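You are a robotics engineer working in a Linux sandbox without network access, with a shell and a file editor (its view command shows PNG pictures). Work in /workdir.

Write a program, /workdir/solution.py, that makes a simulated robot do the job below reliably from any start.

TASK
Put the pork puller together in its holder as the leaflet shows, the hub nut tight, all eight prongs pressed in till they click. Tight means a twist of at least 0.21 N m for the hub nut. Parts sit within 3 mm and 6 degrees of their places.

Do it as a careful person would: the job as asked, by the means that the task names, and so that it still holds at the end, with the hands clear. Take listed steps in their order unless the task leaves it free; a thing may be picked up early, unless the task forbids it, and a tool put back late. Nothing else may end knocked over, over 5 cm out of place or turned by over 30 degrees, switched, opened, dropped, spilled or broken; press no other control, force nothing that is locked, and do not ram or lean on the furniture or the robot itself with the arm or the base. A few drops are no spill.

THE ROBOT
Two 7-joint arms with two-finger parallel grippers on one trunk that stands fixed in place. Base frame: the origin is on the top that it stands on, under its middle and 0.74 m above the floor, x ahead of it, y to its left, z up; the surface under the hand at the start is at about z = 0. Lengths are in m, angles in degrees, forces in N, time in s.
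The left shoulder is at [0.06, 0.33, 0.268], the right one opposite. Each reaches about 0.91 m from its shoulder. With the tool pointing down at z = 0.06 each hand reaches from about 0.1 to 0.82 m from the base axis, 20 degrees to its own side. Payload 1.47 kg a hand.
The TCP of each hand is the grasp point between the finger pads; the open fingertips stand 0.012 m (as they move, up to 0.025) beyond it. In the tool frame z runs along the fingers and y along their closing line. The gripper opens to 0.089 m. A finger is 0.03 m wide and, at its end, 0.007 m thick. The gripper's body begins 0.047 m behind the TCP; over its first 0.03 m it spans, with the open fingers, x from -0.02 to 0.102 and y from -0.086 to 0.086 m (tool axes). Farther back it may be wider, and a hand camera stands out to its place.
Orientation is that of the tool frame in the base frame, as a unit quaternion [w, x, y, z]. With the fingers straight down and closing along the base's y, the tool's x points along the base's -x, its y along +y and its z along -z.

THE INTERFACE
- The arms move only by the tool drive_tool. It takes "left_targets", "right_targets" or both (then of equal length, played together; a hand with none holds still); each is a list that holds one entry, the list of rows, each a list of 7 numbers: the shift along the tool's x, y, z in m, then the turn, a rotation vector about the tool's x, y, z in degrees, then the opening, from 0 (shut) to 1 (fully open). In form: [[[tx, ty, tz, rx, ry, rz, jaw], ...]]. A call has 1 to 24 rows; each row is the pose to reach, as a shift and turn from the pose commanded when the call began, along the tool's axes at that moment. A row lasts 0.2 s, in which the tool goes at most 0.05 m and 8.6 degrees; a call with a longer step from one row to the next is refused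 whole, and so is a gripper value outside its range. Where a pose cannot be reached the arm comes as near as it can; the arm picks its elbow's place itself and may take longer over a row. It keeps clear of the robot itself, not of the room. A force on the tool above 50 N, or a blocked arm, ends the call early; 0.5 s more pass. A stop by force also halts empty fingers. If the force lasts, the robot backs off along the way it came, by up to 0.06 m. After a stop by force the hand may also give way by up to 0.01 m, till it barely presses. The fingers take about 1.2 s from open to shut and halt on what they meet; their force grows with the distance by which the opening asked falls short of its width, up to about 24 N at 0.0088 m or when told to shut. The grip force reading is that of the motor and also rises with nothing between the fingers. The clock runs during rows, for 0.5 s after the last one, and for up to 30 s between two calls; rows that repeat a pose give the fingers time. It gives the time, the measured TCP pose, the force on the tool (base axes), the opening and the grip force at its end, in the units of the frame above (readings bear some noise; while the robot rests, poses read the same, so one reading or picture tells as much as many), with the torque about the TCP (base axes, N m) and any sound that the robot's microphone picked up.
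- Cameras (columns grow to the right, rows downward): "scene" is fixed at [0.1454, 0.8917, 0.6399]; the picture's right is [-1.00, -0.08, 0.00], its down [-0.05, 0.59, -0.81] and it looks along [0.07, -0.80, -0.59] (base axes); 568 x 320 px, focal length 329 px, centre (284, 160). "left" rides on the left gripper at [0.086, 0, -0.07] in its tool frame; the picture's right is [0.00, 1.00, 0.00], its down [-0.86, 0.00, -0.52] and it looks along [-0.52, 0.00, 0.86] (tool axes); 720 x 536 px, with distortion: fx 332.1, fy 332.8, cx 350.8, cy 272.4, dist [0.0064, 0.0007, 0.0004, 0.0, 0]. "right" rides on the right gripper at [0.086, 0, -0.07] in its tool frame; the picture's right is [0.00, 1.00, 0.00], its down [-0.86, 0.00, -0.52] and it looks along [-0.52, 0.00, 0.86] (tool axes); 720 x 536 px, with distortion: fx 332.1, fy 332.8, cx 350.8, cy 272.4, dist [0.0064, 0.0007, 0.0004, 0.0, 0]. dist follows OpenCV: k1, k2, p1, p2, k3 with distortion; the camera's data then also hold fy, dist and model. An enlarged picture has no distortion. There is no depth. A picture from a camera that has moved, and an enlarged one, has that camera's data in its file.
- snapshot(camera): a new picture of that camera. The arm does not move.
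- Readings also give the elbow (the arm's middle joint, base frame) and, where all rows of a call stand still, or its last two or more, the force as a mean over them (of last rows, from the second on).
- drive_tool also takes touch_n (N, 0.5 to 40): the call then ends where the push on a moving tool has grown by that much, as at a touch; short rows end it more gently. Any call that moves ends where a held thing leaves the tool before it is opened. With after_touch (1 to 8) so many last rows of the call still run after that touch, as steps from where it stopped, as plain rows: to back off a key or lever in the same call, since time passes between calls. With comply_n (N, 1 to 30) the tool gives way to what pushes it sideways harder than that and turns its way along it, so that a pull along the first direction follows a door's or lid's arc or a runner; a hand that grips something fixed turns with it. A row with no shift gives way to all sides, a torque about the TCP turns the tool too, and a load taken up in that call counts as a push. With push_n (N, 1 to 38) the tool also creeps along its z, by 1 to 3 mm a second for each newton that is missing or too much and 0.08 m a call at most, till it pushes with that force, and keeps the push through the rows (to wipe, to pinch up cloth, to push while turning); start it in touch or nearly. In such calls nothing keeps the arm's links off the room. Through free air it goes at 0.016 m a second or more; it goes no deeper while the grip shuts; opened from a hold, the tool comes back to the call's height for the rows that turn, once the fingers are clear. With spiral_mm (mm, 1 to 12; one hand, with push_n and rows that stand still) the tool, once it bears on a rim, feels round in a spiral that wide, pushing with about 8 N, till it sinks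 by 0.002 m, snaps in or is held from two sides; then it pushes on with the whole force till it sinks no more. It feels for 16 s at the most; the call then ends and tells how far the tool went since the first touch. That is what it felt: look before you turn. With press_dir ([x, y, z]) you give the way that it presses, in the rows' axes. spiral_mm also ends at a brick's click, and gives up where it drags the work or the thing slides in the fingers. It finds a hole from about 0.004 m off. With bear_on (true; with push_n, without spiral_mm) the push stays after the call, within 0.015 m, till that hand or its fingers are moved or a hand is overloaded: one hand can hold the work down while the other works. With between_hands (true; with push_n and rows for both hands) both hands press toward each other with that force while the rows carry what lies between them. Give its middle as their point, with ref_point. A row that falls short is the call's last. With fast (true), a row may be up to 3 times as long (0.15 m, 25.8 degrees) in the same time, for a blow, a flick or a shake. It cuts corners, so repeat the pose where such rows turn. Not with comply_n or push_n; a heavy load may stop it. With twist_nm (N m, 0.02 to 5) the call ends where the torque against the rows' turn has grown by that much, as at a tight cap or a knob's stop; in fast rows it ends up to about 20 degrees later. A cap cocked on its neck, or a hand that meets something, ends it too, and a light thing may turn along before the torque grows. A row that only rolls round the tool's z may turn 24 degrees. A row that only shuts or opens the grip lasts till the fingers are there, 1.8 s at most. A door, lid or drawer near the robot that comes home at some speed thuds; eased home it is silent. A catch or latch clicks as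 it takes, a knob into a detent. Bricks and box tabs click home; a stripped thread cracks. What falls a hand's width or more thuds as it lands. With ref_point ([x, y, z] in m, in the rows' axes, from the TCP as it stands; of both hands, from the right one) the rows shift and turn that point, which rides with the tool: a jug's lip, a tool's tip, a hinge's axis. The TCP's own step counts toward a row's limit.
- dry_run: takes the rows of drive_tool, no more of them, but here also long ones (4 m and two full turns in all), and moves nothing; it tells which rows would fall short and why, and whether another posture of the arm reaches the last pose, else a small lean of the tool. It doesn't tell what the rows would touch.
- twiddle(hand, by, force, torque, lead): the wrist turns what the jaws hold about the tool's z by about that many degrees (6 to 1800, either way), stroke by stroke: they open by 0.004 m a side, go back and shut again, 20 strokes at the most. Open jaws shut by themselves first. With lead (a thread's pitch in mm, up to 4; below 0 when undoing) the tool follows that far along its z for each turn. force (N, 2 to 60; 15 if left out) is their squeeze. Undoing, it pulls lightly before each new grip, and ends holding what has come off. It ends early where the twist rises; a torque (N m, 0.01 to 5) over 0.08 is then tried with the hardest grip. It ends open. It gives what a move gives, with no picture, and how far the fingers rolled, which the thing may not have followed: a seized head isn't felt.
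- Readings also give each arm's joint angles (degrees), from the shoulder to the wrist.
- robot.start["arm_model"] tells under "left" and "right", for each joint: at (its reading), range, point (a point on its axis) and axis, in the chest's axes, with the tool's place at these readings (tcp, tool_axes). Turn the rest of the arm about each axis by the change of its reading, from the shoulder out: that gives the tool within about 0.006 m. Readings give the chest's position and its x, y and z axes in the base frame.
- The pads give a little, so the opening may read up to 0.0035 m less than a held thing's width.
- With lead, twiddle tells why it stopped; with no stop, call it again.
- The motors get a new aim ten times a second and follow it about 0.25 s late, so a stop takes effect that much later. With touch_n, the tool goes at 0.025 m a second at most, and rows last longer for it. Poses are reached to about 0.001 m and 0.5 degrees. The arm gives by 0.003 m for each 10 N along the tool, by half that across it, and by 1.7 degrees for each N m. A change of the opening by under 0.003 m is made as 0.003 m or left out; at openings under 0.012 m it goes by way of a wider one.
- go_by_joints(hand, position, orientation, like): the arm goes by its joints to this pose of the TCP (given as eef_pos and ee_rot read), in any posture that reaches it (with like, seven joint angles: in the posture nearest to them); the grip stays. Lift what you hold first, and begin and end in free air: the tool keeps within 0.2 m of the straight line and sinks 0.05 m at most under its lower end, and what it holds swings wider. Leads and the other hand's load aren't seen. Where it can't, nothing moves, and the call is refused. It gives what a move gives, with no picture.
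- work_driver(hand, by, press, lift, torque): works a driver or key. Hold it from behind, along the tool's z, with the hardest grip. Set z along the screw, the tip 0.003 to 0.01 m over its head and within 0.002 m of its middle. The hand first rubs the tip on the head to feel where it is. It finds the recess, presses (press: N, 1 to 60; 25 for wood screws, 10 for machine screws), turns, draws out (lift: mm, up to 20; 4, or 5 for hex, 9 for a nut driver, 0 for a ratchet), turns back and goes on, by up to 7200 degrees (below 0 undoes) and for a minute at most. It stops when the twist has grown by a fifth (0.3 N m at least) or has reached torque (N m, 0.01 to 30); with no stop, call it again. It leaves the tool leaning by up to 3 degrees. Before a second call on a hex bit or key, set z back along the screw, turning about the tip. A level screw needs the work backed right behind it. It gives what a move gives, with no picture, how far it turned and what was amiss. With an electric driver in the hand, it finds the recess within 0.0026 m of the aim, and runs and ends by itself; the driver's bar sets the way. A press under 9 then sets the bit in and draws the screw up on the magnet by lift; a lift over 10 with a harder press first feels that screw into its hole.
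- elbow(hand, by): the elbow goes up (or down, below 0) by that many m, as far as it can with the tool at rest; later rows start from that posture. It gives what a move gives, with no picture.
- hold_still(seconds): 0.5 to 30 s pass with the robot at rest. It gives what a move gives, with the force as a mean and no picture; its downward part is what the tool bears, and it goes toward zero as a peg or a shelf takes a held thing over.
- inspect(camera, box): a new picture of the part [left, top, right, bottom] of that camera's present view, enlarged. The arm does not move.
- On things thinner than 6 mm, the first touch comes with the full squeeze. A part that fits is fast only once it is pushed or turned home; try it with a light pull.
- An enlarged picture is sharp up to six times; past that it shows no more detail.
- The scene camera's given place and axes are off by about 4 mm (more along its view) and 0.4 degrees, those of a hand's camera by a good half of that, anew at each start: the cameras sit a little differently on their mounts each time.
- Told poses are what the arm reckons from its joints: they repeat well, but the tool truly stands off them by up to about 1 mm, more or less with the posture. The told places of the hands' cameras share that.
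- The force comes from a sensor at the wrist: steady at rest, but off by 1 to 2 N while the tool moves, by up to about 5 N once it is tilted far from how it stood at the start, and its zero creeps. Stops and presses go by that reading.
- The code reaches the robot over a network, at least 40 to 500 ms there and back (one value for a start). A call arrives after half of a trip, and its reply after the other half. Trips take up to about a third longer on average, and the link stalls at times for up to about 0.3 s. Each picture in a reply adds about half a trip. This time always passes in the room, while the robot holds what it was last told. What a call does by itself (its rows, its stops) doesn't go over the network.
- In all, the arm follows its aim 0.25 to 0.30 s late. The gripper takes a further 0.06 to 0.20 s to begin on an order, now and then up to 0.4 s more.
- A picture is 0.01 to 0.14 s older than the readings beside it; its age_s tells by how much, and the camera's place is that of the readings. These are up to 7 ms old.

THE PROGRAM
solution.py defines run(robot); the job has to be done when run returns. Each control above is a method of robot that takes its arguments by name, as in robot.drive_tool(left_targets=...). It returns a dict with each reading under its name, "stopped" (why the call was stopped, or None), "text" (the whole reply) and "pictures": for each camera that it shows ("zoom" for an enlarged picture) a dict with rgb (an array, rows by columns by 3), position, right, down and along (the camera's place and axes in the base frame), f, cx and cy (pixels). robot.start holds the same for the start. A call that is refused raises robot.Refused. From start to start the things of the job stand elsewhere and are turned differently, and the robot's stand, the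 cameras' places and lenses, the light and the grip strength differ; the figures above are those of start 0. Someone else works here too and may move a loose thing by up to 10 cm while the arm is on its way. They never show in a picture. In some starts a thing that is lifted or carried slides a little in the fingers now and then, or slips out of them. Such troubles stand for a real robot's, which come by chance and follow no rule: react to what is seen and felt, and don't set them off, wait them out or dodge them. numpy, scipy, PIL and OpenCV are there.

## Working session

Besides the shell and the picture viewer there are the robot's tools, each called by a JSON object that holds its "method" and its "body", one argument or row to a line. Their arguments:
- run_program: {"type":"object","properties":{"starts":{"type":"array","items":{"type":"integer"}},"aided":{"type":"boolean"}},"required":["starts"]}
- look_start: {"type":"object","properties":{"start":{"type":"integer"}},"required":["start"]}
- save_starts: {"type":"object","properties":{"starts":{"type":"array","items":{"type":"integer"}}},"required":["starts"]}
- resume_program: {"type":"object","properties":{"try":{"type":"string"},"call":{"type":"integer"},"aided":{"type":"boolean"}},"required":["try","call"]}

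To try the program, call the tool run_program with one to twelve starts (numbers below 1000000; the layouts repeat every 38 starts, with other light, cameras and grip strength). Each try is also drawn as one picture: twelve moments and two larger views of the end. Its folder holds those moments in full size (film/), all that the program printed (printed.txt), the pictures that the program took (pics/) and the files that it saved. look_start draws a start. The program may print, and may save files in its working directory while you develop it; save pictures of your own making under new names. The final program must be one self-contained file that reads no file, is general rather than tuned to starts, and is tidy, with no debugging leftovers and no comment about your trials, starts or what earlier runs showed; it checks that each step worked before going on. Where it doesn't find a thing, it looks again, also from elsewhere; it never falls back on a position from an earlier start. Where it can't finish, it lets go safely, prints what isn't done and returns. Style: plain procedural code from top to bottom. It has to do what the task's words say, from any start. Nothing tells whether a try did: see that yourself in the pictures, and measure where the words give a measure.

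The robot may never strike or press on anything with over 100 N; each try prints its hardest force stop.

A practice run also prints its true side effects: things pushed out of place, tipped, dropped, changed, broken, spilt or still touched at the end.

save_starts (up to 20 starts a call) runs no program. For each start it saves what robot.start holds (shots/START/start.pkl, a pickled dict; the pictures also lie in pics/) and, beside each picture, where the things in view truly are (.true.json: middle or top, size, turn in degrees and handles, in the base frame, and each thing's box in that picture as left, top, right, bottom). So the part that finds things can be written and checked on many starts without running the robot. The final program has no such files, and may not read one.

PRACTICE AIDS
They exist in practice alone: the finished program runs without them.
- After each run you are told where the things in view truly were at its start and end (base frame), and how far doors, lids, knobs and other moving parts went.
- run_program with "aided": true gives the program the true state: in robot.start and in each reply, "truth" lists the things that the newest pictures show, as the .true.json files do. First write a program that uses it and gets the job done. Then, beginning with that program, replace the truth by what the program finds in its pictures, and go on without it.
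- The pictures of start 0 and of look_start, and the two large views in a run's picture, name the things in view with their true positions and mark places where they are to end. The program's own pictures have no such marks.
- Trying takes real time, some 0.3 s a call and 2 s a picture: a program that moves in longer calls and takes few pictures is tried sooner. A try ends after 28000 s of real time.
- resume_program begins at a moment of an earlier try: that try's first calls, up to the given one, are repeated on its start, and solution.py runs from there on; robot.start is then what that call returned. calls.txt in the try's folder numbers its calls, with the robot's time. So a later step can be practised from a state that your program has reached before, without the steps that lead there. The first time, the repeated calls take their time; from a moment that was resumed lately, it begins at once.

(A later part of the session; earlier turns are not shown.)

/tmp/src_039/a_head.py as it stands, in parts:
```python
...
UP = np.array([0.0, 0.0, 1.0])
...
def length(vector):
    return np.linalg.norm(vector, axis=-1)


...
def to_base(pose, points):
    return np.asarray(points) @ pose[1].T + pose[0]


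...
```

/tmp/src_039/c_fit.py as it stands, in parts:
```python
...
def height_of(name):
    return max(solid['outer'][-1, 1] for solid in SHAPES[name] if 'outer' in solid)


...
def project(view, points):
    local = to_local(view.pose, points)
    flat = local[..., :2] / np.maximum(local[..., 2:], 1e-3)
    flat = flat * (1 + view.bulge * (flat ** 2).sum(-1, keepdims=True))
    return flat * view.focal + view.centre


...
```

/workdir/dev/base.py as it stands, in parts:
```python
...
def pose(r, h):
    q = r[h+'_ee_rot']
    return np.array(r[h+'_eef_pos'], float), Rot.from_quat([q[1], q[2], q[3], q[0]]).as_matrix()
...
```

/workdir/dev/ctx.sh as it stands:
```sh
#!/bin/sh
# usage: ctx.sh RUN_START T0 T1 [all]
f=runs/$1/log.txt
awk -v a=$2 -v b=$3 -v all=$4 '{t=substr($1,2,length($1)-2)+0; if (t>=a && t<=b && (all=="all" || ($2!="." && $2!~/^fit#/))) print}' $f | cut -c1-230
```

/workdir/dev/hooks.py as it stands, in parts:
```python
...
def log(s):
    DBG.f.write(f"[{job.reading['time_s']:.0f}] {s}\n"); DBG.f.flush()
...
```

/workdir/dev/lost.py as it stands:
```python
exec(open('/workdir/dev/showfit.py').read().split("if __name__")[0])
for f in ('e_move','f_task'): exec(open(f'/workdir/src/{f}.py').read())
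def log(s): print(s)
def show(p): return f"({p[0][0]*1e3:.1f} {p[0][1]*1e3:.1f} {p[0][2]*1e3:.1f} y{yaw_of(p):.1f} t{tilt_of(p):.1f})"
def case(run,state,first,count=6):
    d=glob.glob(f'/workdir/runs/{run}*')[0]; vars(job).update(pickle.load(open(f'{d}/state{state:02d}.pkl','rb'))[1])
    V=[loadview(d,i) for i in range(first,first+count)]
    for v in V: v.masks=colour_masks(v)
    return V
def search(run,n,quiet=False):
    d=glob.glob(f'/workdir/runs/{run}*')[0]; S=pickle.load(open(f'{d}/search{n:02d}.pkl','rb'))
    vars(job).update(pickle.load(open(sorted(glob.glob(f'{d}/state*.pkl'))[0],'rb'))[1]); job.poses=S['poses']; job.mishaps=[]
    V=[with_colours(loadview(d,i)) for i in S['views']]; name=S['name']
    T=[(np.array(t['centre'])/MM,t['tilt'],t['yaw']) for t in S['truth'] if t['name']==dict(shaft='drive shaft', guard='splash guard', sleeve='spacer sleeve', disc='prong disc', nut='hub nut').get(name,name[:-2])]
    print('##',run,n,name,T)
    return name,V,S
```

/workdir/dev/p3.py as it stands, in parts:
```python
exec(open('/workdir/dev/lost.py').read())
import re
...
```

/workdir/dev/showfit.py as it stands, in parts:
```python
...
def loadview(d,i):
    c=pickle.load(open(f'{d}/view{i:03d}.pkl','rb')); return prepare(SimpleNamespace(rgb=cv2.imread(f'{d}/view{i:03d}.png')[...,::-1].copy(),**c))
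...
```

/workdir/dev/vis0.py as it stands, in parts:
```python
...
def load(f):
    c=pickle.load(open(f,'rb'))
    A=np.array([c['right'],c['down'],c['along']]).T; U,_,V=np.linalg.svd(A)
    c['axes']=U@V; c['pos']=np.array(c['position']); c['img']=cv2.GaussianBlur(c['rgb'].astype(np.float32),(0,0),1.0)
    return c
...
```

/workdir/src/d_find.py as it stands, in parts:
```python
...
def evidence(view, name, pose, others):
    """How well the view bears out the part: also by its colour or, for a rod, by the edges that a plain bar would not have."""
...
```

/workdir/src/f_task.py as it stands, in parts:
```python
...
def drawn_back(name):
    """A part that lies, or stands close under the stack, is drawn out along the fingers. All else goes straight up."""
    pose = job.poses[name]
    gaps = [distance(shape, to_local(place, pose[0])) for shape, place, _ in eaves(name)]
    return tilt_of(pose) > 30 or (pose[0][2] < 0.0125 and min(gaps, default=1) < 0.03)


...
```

{"method": "run_program", "body": {
  "starts": [219,195,211,190,207,197,200,202,226,194],
  "aided": true
}}

```text
start 219: the program ran to its end; ended at 888 s after 413 calls; force stops 0; side effects: pl disc was dropped, not set down; pl guard was dropped, not set down; pl nut was dropped, not set down; picture: runs/039_start219/film.png
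truly, at the start (base frame, m): drive shaft middle [0.405, -0.044, 0.092], turned -103.0 degrees; splash guard middle [0.465, 0.459, 0.011], turned 18.0 degrees; spacer sleeve middle [0.155, 0.271, 0.018], turned 90.0 degrees; prong disc middle [0.148, 0.575, 0.012], turned 165.0 degrees; hub nut middle [0.438, 0.249, 0.009], turned -86.0 degrees; long prong middle [0.42, -0.114, 0.054], turned -103.0 degrees; long prong middle [0.409, -0.16, 0.054], turned -103.0 degrees; long prong middle [0.398, -0.207, 0.054], turned -103.0 degrees; long prong middle [0.388, -0.254, 0.054], turned -103.0 degrees; short prong middle [0.361, -0.1, 0.043], turned -103.0 degrees; short prong middle [0.351, -0.147, 0.043], turned -103.0 degrees; short prong middle [0.34, -0.194, 0.043], turned -103.0 degrees; short prong middle [0.329, -0.241, 0.043], turned -103.0 degrees; drying rack middle [0.382, -0.144, 0.022], turned -103.0 degrees; leaflet middle [0.616, 0.086, 0.133], turned -95.0 degrees
truly, at the end (base frame, m): drive shaft middle [0.27, 0.15, 0.094], turned -92.0 degrees; splash guard middle [0.27, 0.15, 0.085], turned 20.0 degrees; spacer sleeve middle [0.27, 0.149, 0.114], turned -99.0 degrees; prong disc middle [0.27, 0.15, 0.144], turned -2.0 degrees; hub nut middle [0.27, 0.15, 0.165], turned -105.0 degrees; long prong middle [0.42, -0.114, 0.054], turned -103.0 degrees; long prong middle [0.409, -0.16, 0.054], turned -103.0 degrees; long prong middle [0.398, -0.207, 0.054], turned -103.0 degrees; long prong middle [0.388, -0.254, 0.054], turned -103.0 degrees; short prong middle [0.298, 0.177, 0.166], turned 10.0 degrees; short prong middle [0.35, -0.147, 0.043], turned -103.0 degrees; short prong middle [0.34, -0.194, 0.043], turned -103.0 degrees; short prong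 middle [0.329, -0.241, 0.043], turned -103.0 degrees

start 195: the program ran to its end; ended at 1368 s after 637 calls; force stops 0; side effects: none; picture: runs/039_start195/film.png
truly, at the start (base frame, m): drive shaft middle [0.208, -0.393, 0.092], turned -96.0 degrees; splash guard middle [0.166, -0.044, 0.011], turned -77.0 degrees; spacer sleeve middle [0.378, -0.294, 0.018], turned 170.0 degrees; prong disc middle [0.594, 0.043, 0.012], turned 98.0 degrees; hub nut middle [0.334, -0.006, 0.009], turned 40.0 degrees; long prong middle [0.231, -0.461, 0.054], turned -96.0 degrees; long prong middle [0.225, -0.509, 0.054], turned -96.0 degrees; long prong middle [0.22, -0.557, 0.054], turned -96.0 degrees; long prong middle [0.215, -0.604, 0.054], turned -96.0 degrees; short prong middle [0.171, -0.454, 0.043], turned -96.0 degrees; short prong middle [0.166, -0.502, 0.043], turned -96.0 degrees; short prong middle [0.16, -0.55, 0.043], turned -96.0 degrees; short prong middle [0.155, -0.597, 0.043], turned -96.0 degrees; leaflet middle [0.512, -0.347, 0.133], turned -90.0 degrees; drying rack middle [0.197, -0.495, 0.022], turned -96.0 degrees
truly, at the end (base frame, m): splash guard middle [0.27, -0.251, 0.085], turned -151.0 degrees; spacer sleeve middle [0.269, -0.25, 0.114], turned 141.0 degrees; prong disc middle [0.27, -0.25, 0.144], turned 88.0 degrees; hub nut middle [0.27, -0.25, 0.165], turned -113.0 degrees; long prong middle [0.231, -0.461, 0.054], turned -96.0 degrees; long prong middle [0.225, -0.509, 0.054], turned -96.0 degrees; long prong middle [0.22, -0.557, 0.054], turned -96.0 degrees; long prong middle [0.215, -0.604, 0.054], turned -96.0 degrees; short prong middle [0.298, -0.223, 0.166], turned -33.0 degrees;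 short prong middle [0.166, -0.502, 0.043], turned -96.0 degrees; short prong middle [0.16, -0.55, 0.043], turned -96.0 degrees; short prong middle [0.155, -0.597, 0.043], turned -96.0 degrees; peg board middle [0.325, 0.775, 0.015], turned -90.0 degrees; drying rack middle [0.197, -0.495, 0.022], turned -96.0 degrees; leaflet middle [0.512, -0.347, 0.133], turned -90.0 degrees

start 211: the program ran to its end; ended at 872 s after 415 calls; force stops 0; side effects: none; picture: runs/039_start211/film.png
truly, at the start (base frame, m): drive shaft middle [0.208, 0.09, 0.092], turned -109.0 degrees; splash guard middle [0.305, 0.453, 0.011], turned 7.0 degrees; spacer sleeve middle [0.099, 0.427, 0.018], turned -145.0 degrees; prong disc middle [0.291, 0.684, 0.012], turned -93.0 degrees; hub nut middle [0.432, 0.615, 0.009], turned 82.0 degrees; leaflet middle [0.597, 0.227, 0.133], turned -80.0 degrees; drying rack middle [0.175, -0.007, 0.022], turned -109.0 degrees
truly, at the end (base frame, m): drive shaft middle [0.27, 0.25, 0.094], turned -1.0 degrees; splash guard middle [0.27, 0.25, 0.085], turned -151.0 degrees; spacer sleeve middle [0.27, 0.25, 0.114], turned 93.0 degrees; prong disc middle [0.271, 0.25, 0.144], turned 88.0 degrees; hub nut middle [0.27, 0.25, 0.165], turned 49.0 degrees; long prong middle [0.215, 0.019, 0.054], turned -108.0 degrees; long prong middle [0.2, -0.027, 0.054], turned -108.0 degrees; long prong middle [0.185, -0.072, 0.054], turned -108.0 degrees; long prong middle [0.17, -0.118, 0.054], turned -108.0 degrees; short prong middle [0.299, 0.277, 0.166], turned 9.0 degrees; short prong middle [0.143, -0.008, 0.043], turned -108.0 degrees; short prong middle [0.128, -0.053, 0.043], turned -108.0 degrees; short prong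 middle [0.113, -0.099, 0.043], turned -108.0 degrees

start 190: the program ran to its end; ended at 856 s after 306 calls; force stops 0; side effects: none; picture: runs/039_start190/film.png
truly, at the start (base frame, m): drive shaft middle [0.304, -0.128, 0.092], turned -105.0 degrees; splash guard middle [0.316, 0.209, 0.011], turned 164.0 degrees; spacer sleeve middle [0.346, 0.391, 0.018], turned 82.0 degrees; prong disc middle [0.205, 0.409, 0.012], turned -109.0 degrees; hub nut middle [0.444, 0.169, 0.009], turned -92.0 degrees; long prong middle [0.316, -0.199, 0.054], turned -105.0 degrees; long prong middle [0.304, -0.245, 0.054], turned -105.0 degrees; long prong middle [0.292, -0.291, 0.054], turned -105.0 degrees; long prong middle [0.28, -0.338, 0.054], turned -105.0 degrees; short prong middle [0.258, -0.183, 0.043], turned -105.0 degrees; short prong middle [0.246, -0.23, 0.043], turned -105.0 degrees; short prong middle [0.234, -0.276, 0.043], turned -105.0 degrees; short prong middle [0.222, -0.323, 0.043], turned -105.0 degrees; leaflet middle [0.614, 0.026, 0.133], turned -99.0 degrees; drying rack middle [0.278, -0.227, 0.022], turned -105.0 degrees
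truly, at the end (base frame, m): drive shaft middle [0.27, 0.05, 0.094], turned 0.0 degrees; splash guard middle [0.407, 0.199, 0.011], turned 121.0 degrees; spacer sleeve middle [0.346, 0.391, 0.018], turned 82.0 degrees; prong disc middle [0.205, 0.409, 0.012], turned -109.0 degrees; hub nut middle [0.444, 0.169, 0.009], turned -92.0 degrees; long prong middle [0.316, -0.199, 0.054], turned -105.0 degrees; long prong middle [0.304, -0.245, 0.054], turned -105.0 degrees; long prong middle [0.292, -0.291, 0.054], turned -105.0 degrees; long prong middle [0.28, -0.338, 0.054], turned -105.0 degrees; short prong middle [0.258, -0.183, 0.043], turned -105.0 degrees; short prong middle [0.246, -0.23, 0.043], turned -105.0 degrees; short prong middle [0.234, -0.276, 0.043], turned -105.0 degrees; short prong middle [0.222, -0.323, 0.043], turned -105.0 degrees
Not done: guard, sleeve, disc, nut, short prong 1, short prong 2, short prong 3, short prong 4, long prong 1, long prong 2, long prong 3, long prong 4

start 207: the program ran to its end; ended at 2132 s after 634 calls; force stops 0; side effects: none; picture: runs/039_start207/film.png
truly, at the start (base frame, m): drive shaft middle [0.153, 0.012, 0.092], turned -68.0 degrees; splash guard middle [0.223, 0.304, 0.011], turned -72.0 degrees; spacer sleeve middle [0.324, 0.028, 0.018], turned -45.0 degrees; prong disc middle [0.237, 0.514, 0.012], turned 142.0 degrees; hub nut middle [0.452, 0.325, 0.009], turned -8.0 degrees; long prong middle [0.205, -0.037, 0.054], turned -68.0 degrees; long prong middle [0.223, -0.081, 0.054], turned -68.0 degrees; long prong middle [0.241, -0.126, 0.054], turned -68.0 degrees; long prong middle [0.259, -0.17, 0.054], turned -68.0 degrees; short prong middle [0.149,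 -0.059, 0.043], turned -68.0 degrees; short prong middle [0.167, -0.104, 0.043], turned -68.0 degrees; short prong middle [0.185, -0.148, 0.043], turned -68.0 degrees; short prong middle [0.203, -0.193, 0.043], turned -68.0 degrees; leaflet middle [0.565, 0.044, 0.133], turned -71.0 degrees; drying rack middle [0.191, -0.083, 0.022], turned -68.0 degrees
truly, at the end (base frame, m): drive shaft middle [0.27, 0.15, 0.094], turned -90.0 degrees; splash guard middle [0.27, 0.151, 0.085], turned -101.0 degrees; spacer sleeve middle [0.27, 0.15, 0.114], turned 112.0 degrees; prong disc middle [0.32, 0.284, 0.018], turned 56.0 degrees; hub nut middle [0.452, 0.325, 0.009], turned -8.0 degrees; long prong middle [0.205, -0.037, 0.054], turned -68.0 degrees; long prong middle [0.223, -0.081, 0.054], turned -68.0 degrees; long prong middle [0.241, -0.126, 0.054], turned -68.0 degrees; long prong middle [0.259, -0.17, 0.054], turned -68.0 degrees; short prong middle [0.149, -0.059, 0.043], turned -68.0 degrees; short prong middle [0.167, -0.104, 0.043], turned -68.0 degrees; short prong middle [0.185, -0.148, 0.043], turned -68.0 degrees; short prong middle [0.203, -0.193, 0.043], turned -68.0 degrees
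Not done: disc, nut, short prong 1, short prong 2, short prong 3, short prong 4, long prong 1, long prong 2, long prong 3, long prong 4

start 197: the program ran to its end; ended at 430 s after 217 calls; force stops 0; side effects: none; picture: runs/039_start197/film.png
truly, at the start (base frame, m): drive shaft middle [0.296, -0.12, 0.092], turned -80.0 degrees; splash guard middle [0.058, 0.163, 0.011], turned -25.0 degrees; spacer sleeve middle [0.318, 0.263, 0.018], turned -55.0 degrees; prong disc middle [0.28, 0.433, 0.012], turned 13.0 degrees; hub nut middle [0.343, 0.143, 0.009], turned 80.0 degrees; long prong middle [0.337, -0.178, 0.054], turned -80.0 degrees; long prong middle [0.346, -0.225, 0.054], turned -80.0 degrees; long prong middle [0.354, -0.273, 0.054], turned -80.0 degrees; long prong middle [0.363, -0.32, 0.054], turned -80.0 degrees; short prong middle [0.278, -0.189, 0.043], turned -80.0 degrees; short prong middle [0.287, -0.236, 0.043], turned -80.0 degrees; short prong middle [0.295, -0.283, 0.043], turned -80.0 degrees; short prong middle [0.304, -0.33, 0.043], turned -80.0 degrees; leaflet middle [0.575, 0.04, 0.133], turned -91.0 degrees; drying rack middle [0.314, -0.22, 0.022], turned -80.0 degrees
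truly, at the end (base frame, m): drive shaft middle [0.22, 0.0, 0.094], turned -2.0 degrees; splash guard middle [0.462, 0.6, 0.011], turned -37.0 degrees; spacer sleeve middle [0.318, 0.263, 0.018], turned -55.0 degrees; prong disc middle [0.28, 0.433, 0.012], turned 13.0 degrees; hub nut middle [0.343, 0.143, 0.009], turned 80.0 degrees; long prong middle [0.337, -0.178, 0.054], turned -80.0 degrees; long prong middle [0.346, -0.225, 0.054], turned -80.0 degrees; long prong middle [0.354, -0.273, 0.054], turned -80.0 degrees; long prong middle [0.363, -0.32, 0.054], turned -80.0 degrees; short prong middle [0.278, -0.189, 0.043], turned -80.0 degrees; short prong middle [0.287, -0.236, 0.043], turned -80.0 degrees; short prong middle [0.295, -0.283, 0.043], turned -80.0 degrees; short prong middle [0.304, -0.33, 0.043], turned -80.0 degrees
Not done: guard, sleeve, disc, nut, short prong 1, short prong 2, short prong 3, short prong 4, long prong 1, long prong 2, long prong 3, long prong 4

start 200: the program ran to its end; ended at 10309 s after 1370 calls; force stops 0; side effects: pl guard was dropped, not set down; pl disc was dropped, not set down; pl nut was dropped, not set down; picture: runs/039_start200/film.png
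truly, at the start (base frame, m): drive shaft middle [0.242, -0.203, 0.092], turned -94.0 degrees; splash guard middle [0.214, 0.153, 0.011], turned -94.0 degrees; spacer sleeve middle [0.345, 0.165, 0.018], turned -41.0 degrees; prong disc middle [0.221, 0.373, 0.012], turned -110.0 degrees; hub nut middle [0.543, 0.35, 0.009], turned 146.0 degrees; long prong middle [0.267, -0.27, 0.054], turned -94.0 degrees; long prong middle [0.264, -0.318, 0.054], turned -94.0 degrees; long prong middle [0.26, -0.366, 0.054], turned -94.0 degrees; long prong middle [0.256, -0.414, 0.054], turned -94.0 degrees; short prong middle [0.207, -0.265, 0.043], turned -94.0 degrees; short prong middle [0.204, -0.313, 0.043], turned -94.0 degrees; short prong middle [0.2, -0.361, 0.043], turned -94.0 degrees; short prong middle [0.196, -0.409, 0.043], turned -94.0 degrees; leaflet middle [0.537, -0.174, 0.133], turned -105.0 degrees
truly, at the end (base frame, m): drive shaft middle [0.27, -0.05, 0.094], turned -1.0 degrees; splash guard middle [0.27, -0.05, 0.085], turned 171.0 degrees; spacer sleeve middle [0.27, -0.05, 0.114], turned 54.0 degrees; prong disc middle [0.27, -0.05, 0.144], turned 58.0 degrees; hub nut middle [0.269, -0.05, 0.165], turned -92.0 degrees; long prong middle [0.267, -0.27, 0.054], turned -94.0 degrees; long prong middle [0.263, -0.318, 0.054], turned -94.0 degrees; long prong middle [0.26, -0.366, 0.054], turned -94.0 degrees; long prong middle [0.256, -0.414, 0.054], turned -94.0 degrees; short prong middle [0.207, -0.266, 0.043], turned -94.0 degrees; short prong middle [0.204, -0.313, 0.043], turned -94.0 degrees; short prong middle [0.2, -0.361, 0.043], turned -94.0 degrees; short prong middle [0.196, -0.409, 0.043], turned -94.0 degrees
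Not done: nut, short prong 1, short prong 2, short prong 3, short prong 4, long prong 1, long prong 2, long prong 3, long prong 4

start 202: the program ran to its end; ended at 1484 s after 421 calls; force stops 0; side effects: none; picture: runs/039_start202/film.png
truly, at the start (base frame, m): drive shaft middle [0.287, -0.329, 0.092], turned -115.0 degrees; splash guard middle [0.258, 0.039, 0.011], turned -102.0 degrees; spacer sleeve middle [0.074, 0.07, 0.018], turned 177.0 degrees; prong disc middle [0.227, 0.271, 0.012], turned -87.0 degrees; hub nut middle [0.387, 0.109, 0.009], turned -52.0 degrees; long prong middle [0.286, -0.4, 0.054], turned -115.0 degrees; long prong middle [0.265, -0.443, 0.054], turned -115.0 degrees; long prong middle [0.245, -0.487, 0.054], turned -115.0 degrees; long prong middle [0.224, -0.53, 0.054], turned -115.0 degrees; short prong middle [0.232, -0.374, 0.043], turned -115.0 degrees; short prong middle [0.211, -0.418, 0.043], turned -115.0 degrees; short prong middle [0.191, -0.461, 0.043], turned -115.0 degrees; short prong middle [0.17, -0.504, 0.043], turned -115.0 degrees; leaflet middle [0.57, -0.032, 0.133], turned -105.0 degrees
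truly, at the end (base frame, m): drive shaft middle [0.27, -0.15, 0.094], turned 0.0 degrees; splash guard middle [0.27, -0.15, 0.085], turned -164.0 degrees; prong disc middle [0.272, -0.141, 0.172], turned -79.0 degrees; hub nut middle [0.387, 0.109, 0.009], turned -52.0 degrees; long prong middle [0.286, -0.4, 0.054], turned -115.0 degrees; long prong middle [0.265, -0.443, 0.054], turned -115.0 degrees; long prong middle [0.245, -0.487, 0.054], turned -115.0 degrees; long prong middle [0.224, -0.53, 0.054], turned -115.0 degrees; short prong middle [0.232, -0.374, 0.043], turned -115.0 degrees; short prong middle [0.211, -0.418, 0.043], turned -115.0 degrees; short prong middle [0.191, -0.461, 0.043], turned -115.0 degrees; short prong middle [0.17, -0.504, 0.043], turned -115.0 degrees; drying rack middle [0.243, -0.421, 0.022], turned -115.0 degrees; peg board middle [0.325, 0.875, 0.015], turned -90.0 degrees
Not done: disc, nut, short prong 1, short prong 2, short prong 3, short prong 4, long prong 1, long prong 2, long prong 3, long prong 4

start 226: the program ran to its end; ended at 895 s after 425 calls; force stops 0; side effects: none; picture: runs/039_start226/film.png
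truly, at the start (base frame, m): drive shaft middle [0.171, -0.427, 0.092], turned -78.0 degrees; splash guard middle [0.16, -0.065, 0.011], turned 174.0 degrees; spacer sleeve middle [0.354, -0.063, 0.018], turned 138.0 degrees; prong disc middle [0.357, 0.177, 0.012], turned -118.0 degrees; hub nut middle [0.442, -0.044, 0.009], turned 96.0 degrees; long prong middle [0.214, -0.484, 0.054], turned -78.0 degrees; long prong middle [0.224, -0.531, 0.054], turned -78.0 degrees; long prong middle [0.234, -0.578, 0.054], turned -78.0 degrees; long prong middle [0.245, -0.625, 0.054], turned -78.0 degrees; short prong middle [0.155, -0.497, 0.043], turned -78.0 degrees; short prong middle [0.165, -0.544, 0.043], turned -78.0 degrees; short prong middle [0.176, -0.591, 0.043], turned -78.0 degrees; short prong middle [0.186, -0.638, 0.043], turned -78.0 degrees; drying rack middle [0.193, -0.527, 0.022], turned -78.0 degrees; leaflet middle [0.585, -0.254, 0.133], turned -89.0 degrees
truly, at the end (base frame, m): splash guard middle [0.27, -0.251, 0.085], turned -155.0 degrees; spacer sleeve middle [0.271, -0.25, 0.114], turned -22.0 degrees; prong disc middle [0.27, -0.25, 0.144], turned -89.0 degrees; hub nut middle [0.27, -0.25, 0.165], turned 163.0 degrees; long prong middle [0.213, -0.484, 0.054], turned -78.0 degrees; long prong middle [0.224, -0.531, 0.054], turned -78.0 degrees; long prong middle [0.234, -0.578, 0.054], turned -78.0 degrees; long prong middle [0.245, -0.625, 0.054], turned -78.0 degrees; short prong middle [0.298, -0.222, 0.166], turned 12.0 degrees; short prong middle [0.165, -0.544, 0.043], turned -78.0 degrees; short prong middle [0.176, -0.591, 0.043], turned -78.0 degrees; short prong middle [0.186, -0.638, 0.043], turned -77.0 degrees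; peg board middle [0.325, 0.775, 0.015], turned -90.0 degrees; drying rack middle [0.192, -0.527, 0.022], turned -78.0 degrees

start 194: the program ran to its end; ended at 1326 s after 525 calls; force stops 0; side effects: none; picture: runs/039_start194/film.png
truly, at the start (base frame, m): drive shaft middle [0.2, -0.414, 0.092], turned -100.0 degrees; splash guard middle [0.181, -0.07, 0.011], turned 22.0 degrees; spacer sleeve middle [0.252, 0.149, 0.018], turned -76.0 degrees; prong disc middle [0.393, 0.156, 0.012], turned -33.0 degrees; hub nut middle [0.426, -0.162, 0.009], turned -122.0 degrees; long prong middle [0.219, -0.483, 0.054], turned -100.0 degrees; long prong middle [0.21, -0.53, 0.054], turned -100.0 degrees; long prong middle [0.202, -0.577, 0.054], turned -100.0 degrees; long prong middle [0.194, -0.625, 0.054], turned -100.0 degrees; short prong middle [0.159, -0.473, 0.043], turned -100.0 degrees; short prong middle [0.151, -0.52, 0.043], turned -100.0 degrees; short prong middle [0.143, -0.567, 0.043], turned -100.0 degrees; short prong middle [0.135, -0.614, 0.043], turned -100.0 degrees; drying rack middle [0.183, -0.515, 0.022], turned -100.0 degrees; leaflet middle [0.606, -0.236, 0.133], turned -97.0 degrees
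truly, at the end (base frame, m): drive shaft middle [0.27, -0.25, 0.094], turned 0.0 degrees; splash guard middle [0.27, -0.25, 0.085], turned 116.0 degrees; spacer sleeve middle [0.269, -0.25, 0.114], turned -78.0 degrees; prong disc middle [0.269, -0.25, 0.144], turned 1.0 degrees; hub nut middle [0.27, -0.25, 0.165], turned -91.0 degrees; long prong middle [0.219, -0.483, 0.054], turned -100.0 degrees; long prong middle [0.21, -0.53, 0.054], turned -100.0 degrees; long prong middle [0.202, -0.577, 0.054], turned -100.0 degrees; long prong middle [0.194, -0.625, 0.054], turned -100.0 degrees; short prong middle [0.297, -0.222, 0.166], turned -32.0 degrees; short prong middle [0.151, -0.52, 0.043], turned -100.0 degrees; short prong middle [0.143, -0.567, 0.043], turned -100.0 degrees; short prong middle [0.135, -0.614, 0.043], turned -100.0 degrees; peg board middle [0.325, 0.775, 0.015], turned -90.0 degrees; drying rack middle [0.182, -0.515, 0.022], turned -100.0 degrees; gear motor middle [0.445, 0.91, 0.063], turned -90.0 degrees
```

```bash
cd /workdir
for s in 190 197 207 200 202; do echo "## $s"; grep "DROP\|SETBACK\|plan \|truth found\|nudge\|aside\|CRASH\|^\[[0-9]*\] end" runs/039_start$s/log.txt | cut -c1-150 | uniq -f1 -c | head -34; done
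```

```text
## 190
      1 [102] plan shaft seat cost 1.5 right w12 o36 lean -0 at 96 tilt 0 no 0 of 357
      1 [142] plan guard seat cost 6.5 left w32 o56 lean -0 at 9 tilt 0 no 0 of 266
      1 [163] DROP guard at row 9 of 12 (271.0 48.2 236.8 y-0.0 t179.6)
      1 [164] SETBACK the guard slipped out of the fingers
     15 [812] SETBACK the guard is nowhere to be seen
      1 [856] end real 1851s cpu 445s
## 197
      1 [131] plan shaft seat cost 1.2 right w12 o36 lean -0 at 96 tilt 0 no 0 of 356
      1 [183] plan guard seat cost 13.2 left w32 o56 lean 20 at 15 tilt 20 no 0 of 21
      1 [207] SETBACK the guard is not where it was
      1 [255]    truth found guard: mine-true [-1.13  1.03  0.  ] yaw -0.0/-25.0 tilt 0.0/0
      1 [255] plan guard seat cost 29.3 left w32 o56 lean 40 at 20 tilt 40 no 23 of 38
     15 [299] SETBACK the left hand has no clear way
      1 [397] aside guard to (460.0 600.0 0.0 y0.0 t0.0) axis [0. 0. 1.] lift 0.0
      1 [430] end real 686s cpu 109s
## 207
      1 [104] plan shaft seat cost 0.9 left w12 o36 lean -0 at 96 tilt 0 no 0 of 292
      1 [141] plan guard seat cost 11.1 left w32 o56 lean 20 at 15 tilt 20 no 0 of 46
      1 [167] DROP guard at row 4 of 13 (286.8 251.4 231.7 y-0.5 t161.0)
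      1 [169] SETBACK the guard slipped out of the fingers
      1 [213]    truth found guard: mine-true [ 0.23  1.11 -0.05] yaw -102.8/-69.0 tilt 4.6/5
      1 [213] plan guard seat cost 5.8 left w32 o56 lean 10 at 12 tilt 7 no 0 of 230
      1 [262] plan sleeve seat cost 3.7 left w24 o44 lean -0 at 14 tilt 0 no 0 of 140
      1 [288] DROP sleeve at row 4 of 7 (271.2 151.7 240.3 y-75.0 t179.8)
      1 [289] SETBACK the sleeve slipped out of the fingers
      1 [321]    truth found sleeve: mine-true [ 1.1   1.21 -0.19] yaw 8.3/113.0 tilt 89.9/90
      1 [321] no plan of 0
      1 [321] plan sleeve aside cost 30.4 left w36 o56 lean -90 at 18 tilt 0 no 0 of 330
      1 [348] aside sleeve to (382.2 -22.1 12.0 y173.0 t90.0) axis [-0.12 -0.99  0.  ] lift 0.0
      1 [356] no plan of 0
      1 [356] plan sleeve aside cost 0.9 left w24 o44 lean -45 at 12 tilt 45 no 0 of 2040
      1 [377] aside sleeve to (380.0 -120.0 0.1 y60.0 t0.0) axis [0. 0. 1.] lift 0.1
      1 [388] plan sleeve seat cost 4.1 left w24 o44 lean -0 at 14 tilt 0 no 0 of 1268
      1 [422] plan disc seat cost 5.5 left w28 o37 lean -0 at 11 tilt 0 no 0 of 17
      1 [451] DROP disc at row 14 of 22 (317.8 247.1 229.7 y-8.0 t179.7)
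      1 [452] SETBACK the disc slipped out of the fingers
      1 [506]    truth found disc: mine-true [-0.18  1.52  0.07] yaw -127.3/53.0 tilt 5.2/5
      2 [506] no plan of 0
      1 [506] nudge disc cost 6.4 left from (327.5 320.9 45.4 y-15.0 t170.0) by [ -2.43 -29.9    0.  ]
      1 [551] SETBACK the disc is not where it was
      1 [605]    truth found disc: mine-true [0.48 1.28 0.45] yaw -127.1/53.0 tilt 5.2/6
      2 [605] no plan of 0
      1 [640] nudge disc cost 8.7 right from (326.4 319.3 45.8 y135.0 t170.0) by [ -2.   -29.93   0.  ]
      1 [663] SETBACK the disc is not where it was
      1 [729]    truth found disc: mine-true [0.66 1.52 0.24] yaw -126.4/54.0 tilt 5.2/6
      2 [729] no plan of 0
      1 [729] nudge disc cost 9.1 left from (325.1 320.7 45.6 y30.0 t170.0) by [ -1.48 -29.96   0.  ]
      1 [774] SETBACK the disc is not where it was
      1 [829]    truth found disc: mine-true [0.27 1.58 0.56] yaw -36.7/53.0 tilt 5.2/6
      2 [829] no plan of 0
## 200
      1 [101] plan shaft seat cost 0.9 right w12 o36 lean -0 at 96 tilt 0 no 0 of 234
      1 [136] plan guard seat cost 5.7 right w32 o56 lean -0 at 9 tilt 0 no 0 of 225
      1 [158] DROP guard at row 7 of 11 (269.3 -24.2 235.1 y75.3 t179.5)
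      1 [160] SETBACK the guard slipped out of the fingers
      1 [201]    truth found guard: mine-true [-0.05 -3.09 -1.32] yaw -102.9/-95.0 tilt 6.2/6
      1 [201] plan guard seat cost 3.5 right w32 o56 lean 0 at 9 tilt 6 no 0 of 556
      1 [245] plan sleeve seat cost 4.4 right w24 o44 lean -0 at 14 tilt 0 no 0 of 310
      1 [269] DROP sleeve at row 4 of 8 (284.5 -22.1 223.6 y15.2 t179.7)
      1 [270] SETBACK the sleeve slipped out of the fingers
      1 [334]    truth found sleeve: mine-true [ 1.05 -2.62  0.  ] yaw 51.5/173.0 tilt 0.0/180
      1 [334] plan sleeve seat cost 4.2 left w24 o44 lean -0 at 14 tilt 0 no 0 of 1270
      1 [373] plan disc seat cost 11.2 left w28 o37 lean 20 at 16 tilt 20 no 0 of 6
      1 [399] DROP disc at row 14 of 20 (330.0 32.9 231.8 y-32.2 t159.8)
      1 [400] SETBACK the disc slipped out of the fingers
      1 [452]    truth found disc: mine-true [ 0.43 -2.2   0.  ] yaw 19.1/-161.0 tilt 0.0/0
      1 [487] plan disc seat cost 5.3 right w28 o37 lean 0 at 11 tilt 0 no 0 of 84
      1 [528] plan nut seat cost 9.7 left w28 o48 lean -0 at 4 tilt 0 no 0 of 178
      1 [546] DROP nut at row 5 of 15 (450.8 87.4 168.2 y-31.8 t179.8)
      1 [548] SETBACK the nut slipped out of the fingers
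      1 [576]    truth found nut: mine-true [ 0.54 -1.8  -0.  ] yaw 0.0/119.0 tilt 0.0/0
      1 [576] plan nut seat cost 9.6 left w28 o48 lean 0 at 4 tilt 0 no 0 of 1132
      1 [602] SETBACK the nut slipped out of the fingers
      1 [632]    truth found nut: mine-true [ 0.69 -1.8   0.  ] yaw 0.0/-162.0 tilt 0.0/180
      1 [644] plan nut seat cost 21.6 right w28 o48 lean -12 at 7 tilt 12 no 1 of 184
     14 [1356] SETBACK the nut does not get tight
      1 [10309] end real 9676s cpu 377s
## 202
      1 [112] plan shaft seat cost 0.6 right w12 o36 lean -0 at 96 tilt 0 no 0 of 182
      1 [150] plan guard seat cost 5.4 right w32 o56 lean -0 at 9 tilt 0 no 0 of 318
      1 [175] DROP guard at row 2 of 10 (266.4 4.4 226.4 y-0.0 t179.5)
      1 [177] SETBACK the guard slipped out of the fingers
      1 [223]    truth found guard: mine-true [-0.52 -0.22  0.  ] yaw 0.0/-105.0 tilt 0.0/0
      1 [223] plan guard seat cost 5.4 right w32 o56 lean 0 at 9 tilt 0 no 0 of 632
      1 [273] plan sleeve seat cost 15.4 right w24 o44 lean 20 at 19 tilt 20 no 0 of 16
      1 [298] DROP sleeve at row 3 of 14 (186.0 2.7 175.9 y30.0 t161.6)
      1 [300] SETBACK the sleeve slipped out of the fingers
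      1 [332]    truth found sleeve: mine-true [-0.29 -0.17  0.  ] yaw 0.4/-173.0 tilt 0.0/0
      1 [332] plan sleeve seat cost 4.3 right w24 o44 lean -0 at 14 tilt 0 no 0 of 690
      1 [381] plan disc seat cost 11.6 left w28 o37 lean 20 at 16 tilt 20 no 0 of 12
      1 [406] DROP disc at row 16 of 17 (273.9 -152.7 240.6 y-45.0 t160.4)
      1 [408] SETBACK the disc slipped out of the fingers
     15 [1421] SETBACK the disc is nowhere to be seen
      1 [1484] end real 3949s cpu 1996s
```

```bash
cd /workdir && sh dev/ctx.sh 039_start200 644 1400 | grep -v "travel\|slide" | cut -c1-250 | head -40; sh dev/ctx.sh 039_start200 660 720 all | grep "fit#.*nut\|  \. " | cut -c1-160 | tail -12
```

```text
[644] plan nut seat cost 21.6 right w28 o48 lean -12 at 7 tilt 12 no 1 of 184
[662]    truth gripped nut: mine-true [-0.48 -1.18  0.11] yaw 0.0/-162.0 tilt 0.0/180
[669]    truth above nut: mine-true [-0.61 -1.6  -0.48] yaw 45.5/-117.0 tilt 0.3/180
[675]    depth 11.3 of 9.5
[675]    depth 11.3 of 9.5
[675]    depth 11.3 of 9.5
[677]    truth placed nut: mine-true [ 0.17 -1.85  6.5 ] yaw 0.2/-116.0 tilt 0.0/180
[679]    truth placed nut: mine-true [ 0.17 -1.85  6.5 ] yaw 0.2/-116.0 tilt 0.0/180
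[748]    twiddle : 1100.0 strokes: 7(269.4 -51.9 184.5 y-148.3 t179.2)
[756]    truth placed nut: mine-true [-0.07 -1.28  0.12] yaw 0.0/-133.0 tilt 0.0/180
[823]    twiddle : 1100.0 strokes: 7(269.9 -51.3 186.4 y-147.4 t179.1)
[831]    truth placed nut: mine-true [-0.06 -0.42  0.26] yaw 0.0/-154.0 tilt 0.0/180
[899]    twiddle : 1100.0 strokes: 7(271.3 -51.3 185.5 y-147.6 t179.5)
[907]    truth placed nut: mine-true [ 0.31 -1.72  0.36] yaw 0.0/-174.0 tilt 0.0/180
[974]    twiddle : 1100.0 strokes: 7(269.4 -51.8 185.3 y-148.1 t179.0)
[982]    truth placed nut: mine-true [ 0.39 -1.75  0.28] yaw 0.0/167.0 tilt 0.0/180
[1049]    twiddle : 1100.0 strokes: 7(270.0 -51.2 185.3 y-148.0 t179.6)
[1057]    truth placed nut: mine-true [-0.26 -1.31  0.23] yaw 0.0/146.0 tilt 0.0/180
[1126]    twiddle : 1100.0 strokes: 7(269.8 -51.5 184.3 y-148.0 t179.3)
[1134]    truth placed nut: mine-true [ 0.11 -0.32 -0.08] yaw 0.0/125.0 tilt 0.0/180
[1201]    twiddle : 1100.0 strokes: 7(271.3 -53.5 186.9 y-148.0 t179.2)
[1209]    truth placed nut: mine-true [ 0.36 -1.48  0.21] yaw 0.0/107.0 tilt 0.0/180
[1280]    twiddle : 1100.0 strokes: 7(271.1 -50.5 186.5 y-147.6 t179.3)
[1287]    truth placed nut: mine-true [-1.05 -1.37  0.64] yaw 0.0/86.0 tilt 0.0/180
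[1355]    twiddle : 1100.0 strokes: 7(269.8 -52.3 185.5 y-147.3 t179.4)
[1356] SETBACK the nut does not get tight
[1359] === nut state11 call 443
[1366]    truth placed nut: mine-true [ 0.27 -0.3  -0.33] yaw 0.0/66.0 tilt 0.0/180
[673]       . r n1 (267.5 -52.0 206.6 y29.5 t168.4) err [-0.3   0.57  0.12] [-0.47  0.27 -0.36] F[ 0.8 -0.3 -0.6] o28.1 J[ 34 -32  20 152   8  48  18] 
[674]       . r n1 (267.4 -52.9 206.0 y30.0 t167.7) err [-0.4  -0.33 -0.48] [ 0.08 -0.19  0.17] F[ 0.9 -0.3 -0.6] o28.1 J[ 35 -33  19 152   8  47  18] 
[675]       . r n1 (267.5 -53.0 191.2 y30.0 t167.7) err [-0.3  -0.43  0.22] [ 0.08 -0.19  0.17] F[ 1.  -0.4 -0.6] o28.1 J[ 35 -32  20 154   8  44  18] 
[677]       . r n1 (267.5 -52.9 218.9 y30.0 t167.7) err [-0.15 -0.12  0.25] [ 0.04 -0.1   0.08] F[ 1.  -0.5  0.1] o42.0 J[ 35 -34  19 151   8  50  17] 
[677]    fit#108 v92 nut (270.2 -51.7 156.0 y0.2 t0.0) moved [-0.02  0.17 -6.52] q0.68
[677]    fit#109 v92 nut (270.2 -51.6 174.6 y0.2 t0.0) moved [ 0.03  0.23 -1.92] q0.25
[677]    fit#110 v92 nut (270.3 -51.9 188.0 y0.2 t0.1) moved [ 0.17 -0.1  -2.5 ] q0.07
[679]       . r n4 (270.9 -50.9 216.2 y52.7 t179.7) err [0.73 0.95 0.1 ] [ 0.1   0.31 -0.2 ] F[ 1.  -0.5  0.3] o42.0 J[ 38 -23  13 140   6  61  -5] 
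[679]    fit#111 v93 nut (269.9 -51.3 156.1 y0.2 t0.2) moved [-0.24  0.57 -6.38] q0.79
[681]       . r n1 (270.0 -50.8 209.3 y52.6 t179.7) err [ 0.07  0.48 -0.42] [ 0.    0.26 -0.45] F[ 0.9 -0.3  0.3] o42.0 J[ 38 -22  13 141   6  60  -5] 
[682]       . r n1 (269.9 -51.2 210.1 y53.2 t179.8) err [-0.03  0.08  0.38] [ 0.1  -0.21  0.22] F[ 0.8 -0.4  0.2] o42.0 J[ 38 -23  13 142   5  60  -5] 
[683]       . r n1 (269.9 -51.6 184.3 y53.1 t179.8) err [-0.03 -0.32 -0.42] [ 0.1  -0.21  0.07] F[ 0.9 -0.3  0. ] o42.0 J[ 38 -21  14 145   6  55  -5] 
```

```bash
cd /workdir && grep -h "search0[12]" runs/039_start190/log.txt | cut -c1-200;  grep -h "search0[5-8]" runs/039_start202/log.txt | cut -c1-200; for s in 219 195 211 226 194; do echo "## $s"; grep "DROP\|SETBACK\|truth found\|nudge\|CRASH\|^\[[0-9]*\] end" runs/039_start$s/log.txt | grep -v "slipped out" | sed 's/mine-true.*yaw//; s/ at row.*//; s/truth found//' | cut -d' ' -f2- | tr -s ' ' | tr '\n' ';' | cut -c1-900; echo; done
```

```text
[179] search01 guard round [281.76  88.16   0.  ] views [25, 26, 27] truth [(array([407., 199.,  11.]), 180, 121.0)]
[203] search02 guard round [406.15 196.27  15.67] views [28, 29, 30] truth [(array([407., 199.,  11.]), 180, 121.0)]
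[434] search05 disc round [ 265.83 -110.24    0.  ] views [53, 54, 55] truth [(array([ 272., -141.,  172.]), 54, -79.0)]
[473] search06 disc round [ 269.27 -150.25   10.13] views [56, 57, 58] truth [(array([ 272., -141.,  172.]), 54, -79.0)]
[514] search07 disc round [ 360. -110.    0.] views [59, 60, 61] truth [(array([ 272., -141.,  172.]), 54, -79.0)]
[554] search08 disc round [ 140. -110.    0.] views [62, 63, 64] truth [(array([ 272., -141.,  172.]), 54, -79.0)]
## 219
DROP sleeve; sleeve: -125.9/54.0 tilt 90.0/90;DROP guard; guard: 0.0/26.0 tilt 0.0/0;DROP disc; disc: -14.7/165.0 tilt 0.0/0;DROP nut; nut: -0.0/-83.0 tilt 0.0/0;end real 1231s cpu 173s;

## 195
DROP guard; guard: -0.0/-156.0 tilt 6.2/6;DROP sleeve; sleeve: 15.3/99.0 tilt 89.8/90;nudge sleeve cost 23.2 right from (317.7 -255.0 113.5 y60.0 t142.0) by [-15.56 93.72 0. ];SETBACK the sleeve is not where it was; sleeve: 82.5/170.0 tilt 89.3/90; sleeve: -133.5/-134.0 tilt 90.0/90; disc: 8.3/98.0 tilt 0.0/0;DROP disc; disc: 7.0/97.0 tilt 0.0/0;DROP nut; nut: -0.0/-115.0 tilt 0.0/0; nut: -0.0/-97.0 tilt 0.0/0;end real 2285s cpu 441s;

## 211
 guard: -0.0/10.0 tilt 0.0/0;DROP guard; guard: -154.3/-20.0 tilt 7.6/8;DROP sleeve; sleeve: -143.7/-144.0 tilt 90.0/90;DROP disc; disc: -153.5/-154.0 tilt 5.6/6;DROP nut; nut: -0.0/72.0 tilt 0.0/0;end real 1817s cpu 347s;

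## 226
DROP guard; guard: -154.6/-175.0 tilt 0.0/0;DROP sleeve; sleeve: 50.0/-130.0 tilt 90.0/90;DROP disc; disc: 34.3/-146.0 tilt 8.4/8;DROP nut; nut: 12.5/100.0 tilt 91.3/91;end real 1748s cpu 313s;

## 194
DROP guard; guard: 0.0/25.0 tilt 0.0/0; sleeve: -102.9/-104.0 tilt 0.0/0;DROP sleeve; sleeve: -0.0/-120.0 tilt 0.3/0;nudge sleeve cost 44.4 right from (300.1 -241.4 120.8 y90.0 t142.0) by [19.4 93. 0. ];SETBACK the sleeve is not where it was; sleeve: -92.7/-153.0 tilt 102.8/77; sleeve: 175.2/-5.0 tilt 90.0/90;DROP disc; disc: 25.4/-65.0 tilt 9.8/10;nudge disc cost -24.7 right from (327.3 -148.3 47.8 y105.0 t135.0) by [84.29 43.83 0. ];SETBACK the disc is not where it was; disc: -121.1/-31.0 tilt 8.3/8;DROP nut; nut: 119.4/-132.0 tilt 39.4/39;end real 2527s cpu 613s;
```

```bash
cd /workdir && grep "fit#.* nut" runs/039_start200/log.txt | awk '{print $1,$3}' | uniq -f1 | head -14 | tr '\n' ' '; python3 - <<'EOF'
import cv2,numpy as np,re,glob
L=open('/workdir/runs/039_start200/log.txt').read()
vs=list(dict.fromkeys(int(v) for v in re.findall(r'fit#\d+ v(\d+) nut',L)))[:12]
ims=[]
for n in vs:
    im=cv2.resize(cv2.imread(f'/workdir/runs/039_start200/view{n:03d}.png'),(400,298)); cv2.putText(im,str(n),(3,16),0,0.6,(255,255,255),2); ims.append(im)
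ims+=[0*ims[0]]*(-len(ims)%4)
cv2.imwrite('/workdir/dev/m0.png',np.vstack([np.hstack(ims[k:k+4]) for k in range(0,len(ims),4)]))
EOF
```

```text
[533] v70 [537] v71 [543] v72 [584] v79 [592] v80 [600] v81 [654] v88 [660] v89 [666] v90 [669] v91 [677] v92 [679] v93 [756] v94 [831] v95 
```

View /workdir/dev/m0.png

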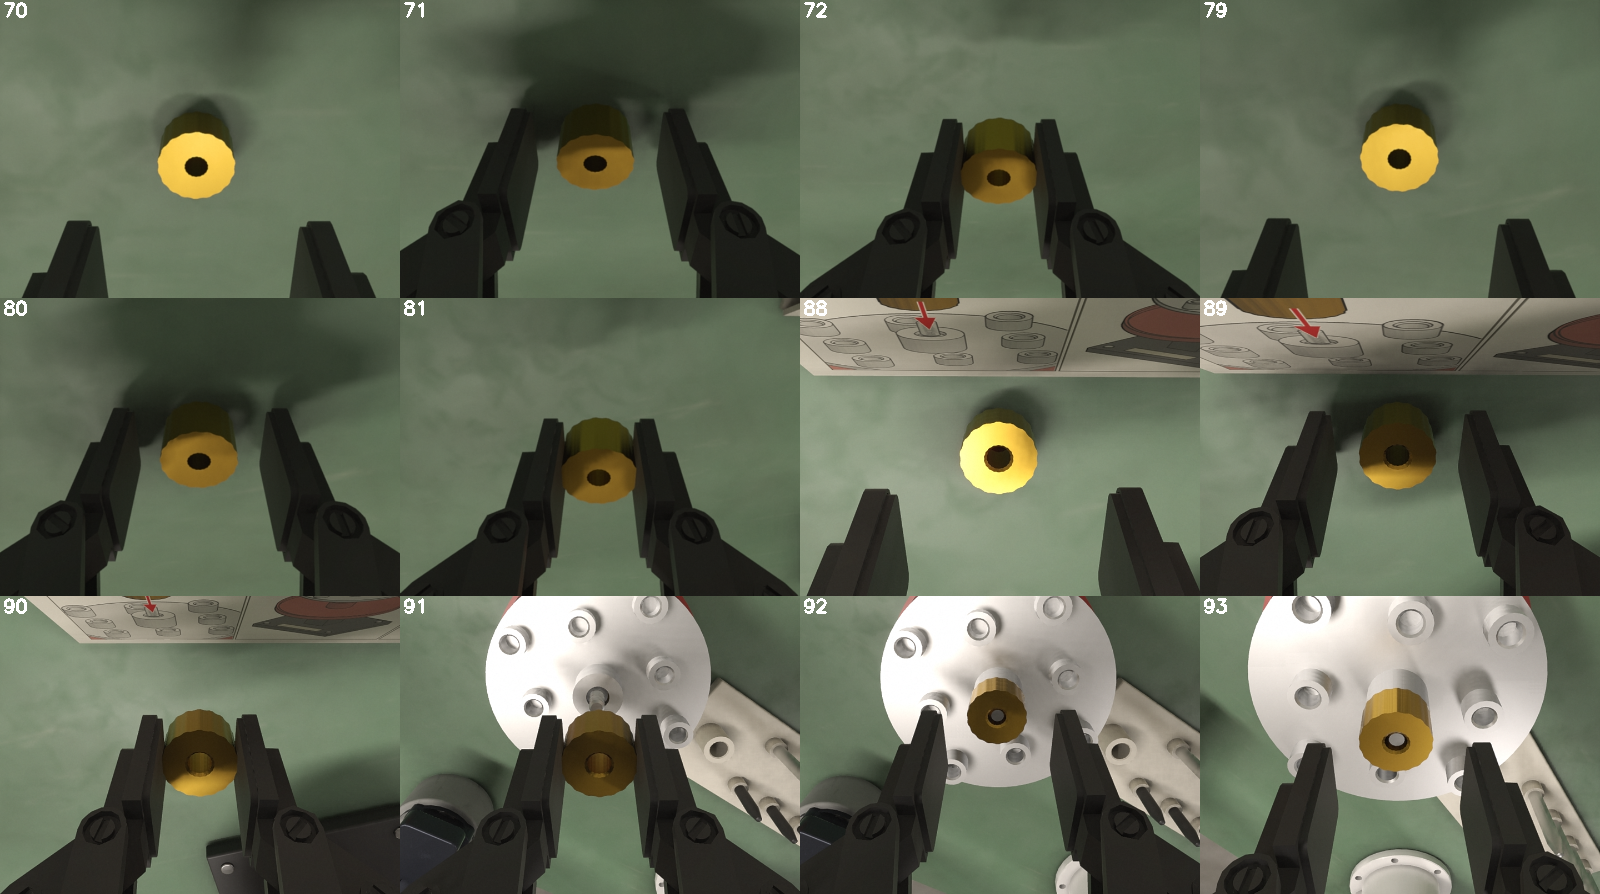

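```bash
cd /workdir && cat > /tmp/ends.py <<'EOF'
exec(open('/workdir/dev/lost.py').read())
import re
d='/workdir/runs/039_start200'; ims=[]; seen=set()
for name in ('sleeve','nut'):
  k=0
  for n,v in re.findall(r'fit#(\d+) v(\d+) '+name,open(d+'/log.txt').read()):
    if v in seen or k>=9: continue
    seen.add(v); k+=1; F=pickle.load(open(f'{d}/fit{int(n):03d}.pkl','rb')); V=loadview(d,int(v)); c=to_base(F['result'][0],UP*height_of(name))
    p=project(V,c); r=int(0.016*V.focal[0]/length(c-V.pose[0]))
    im=cv2.resize(cv2.getRectSubPix(V.rgb[...,::-1].copy(),(2*r,2*r),(float(p[0]),float(p[1]))),(200,200),interpolation=cv2.INTER_CUBIC); cv2.putText(im,v,(3,16),0,0.6,(255,255,255),2); ims.append(im)
  ims+=[0*ims[0]]*(-len(ims)%9)
cv2.imwrite('/workdir/dev/m0.png',np.vstack([np.hstack(ims[k:k+9]) for k in range(0,len(ims),9)]))
EOF
python3 /tmp/ends.py; grep "DROP sleeve" runs/039_start200/log.txt; grep "fit#.* sleeve" runs/039_start200/log.txt | awk '{print $1,$3}' | uniq -f1 | tr '\n' ' '
```

```text
[269] DROP sleeve at row 4 of 8 (284.5 -22.1 223.6 y15.2 t179.7)
[251] v36 [256] v37 [266] v38 [345] v51 [350] v52 [360] v53 [365] v54 [373] v55 
```

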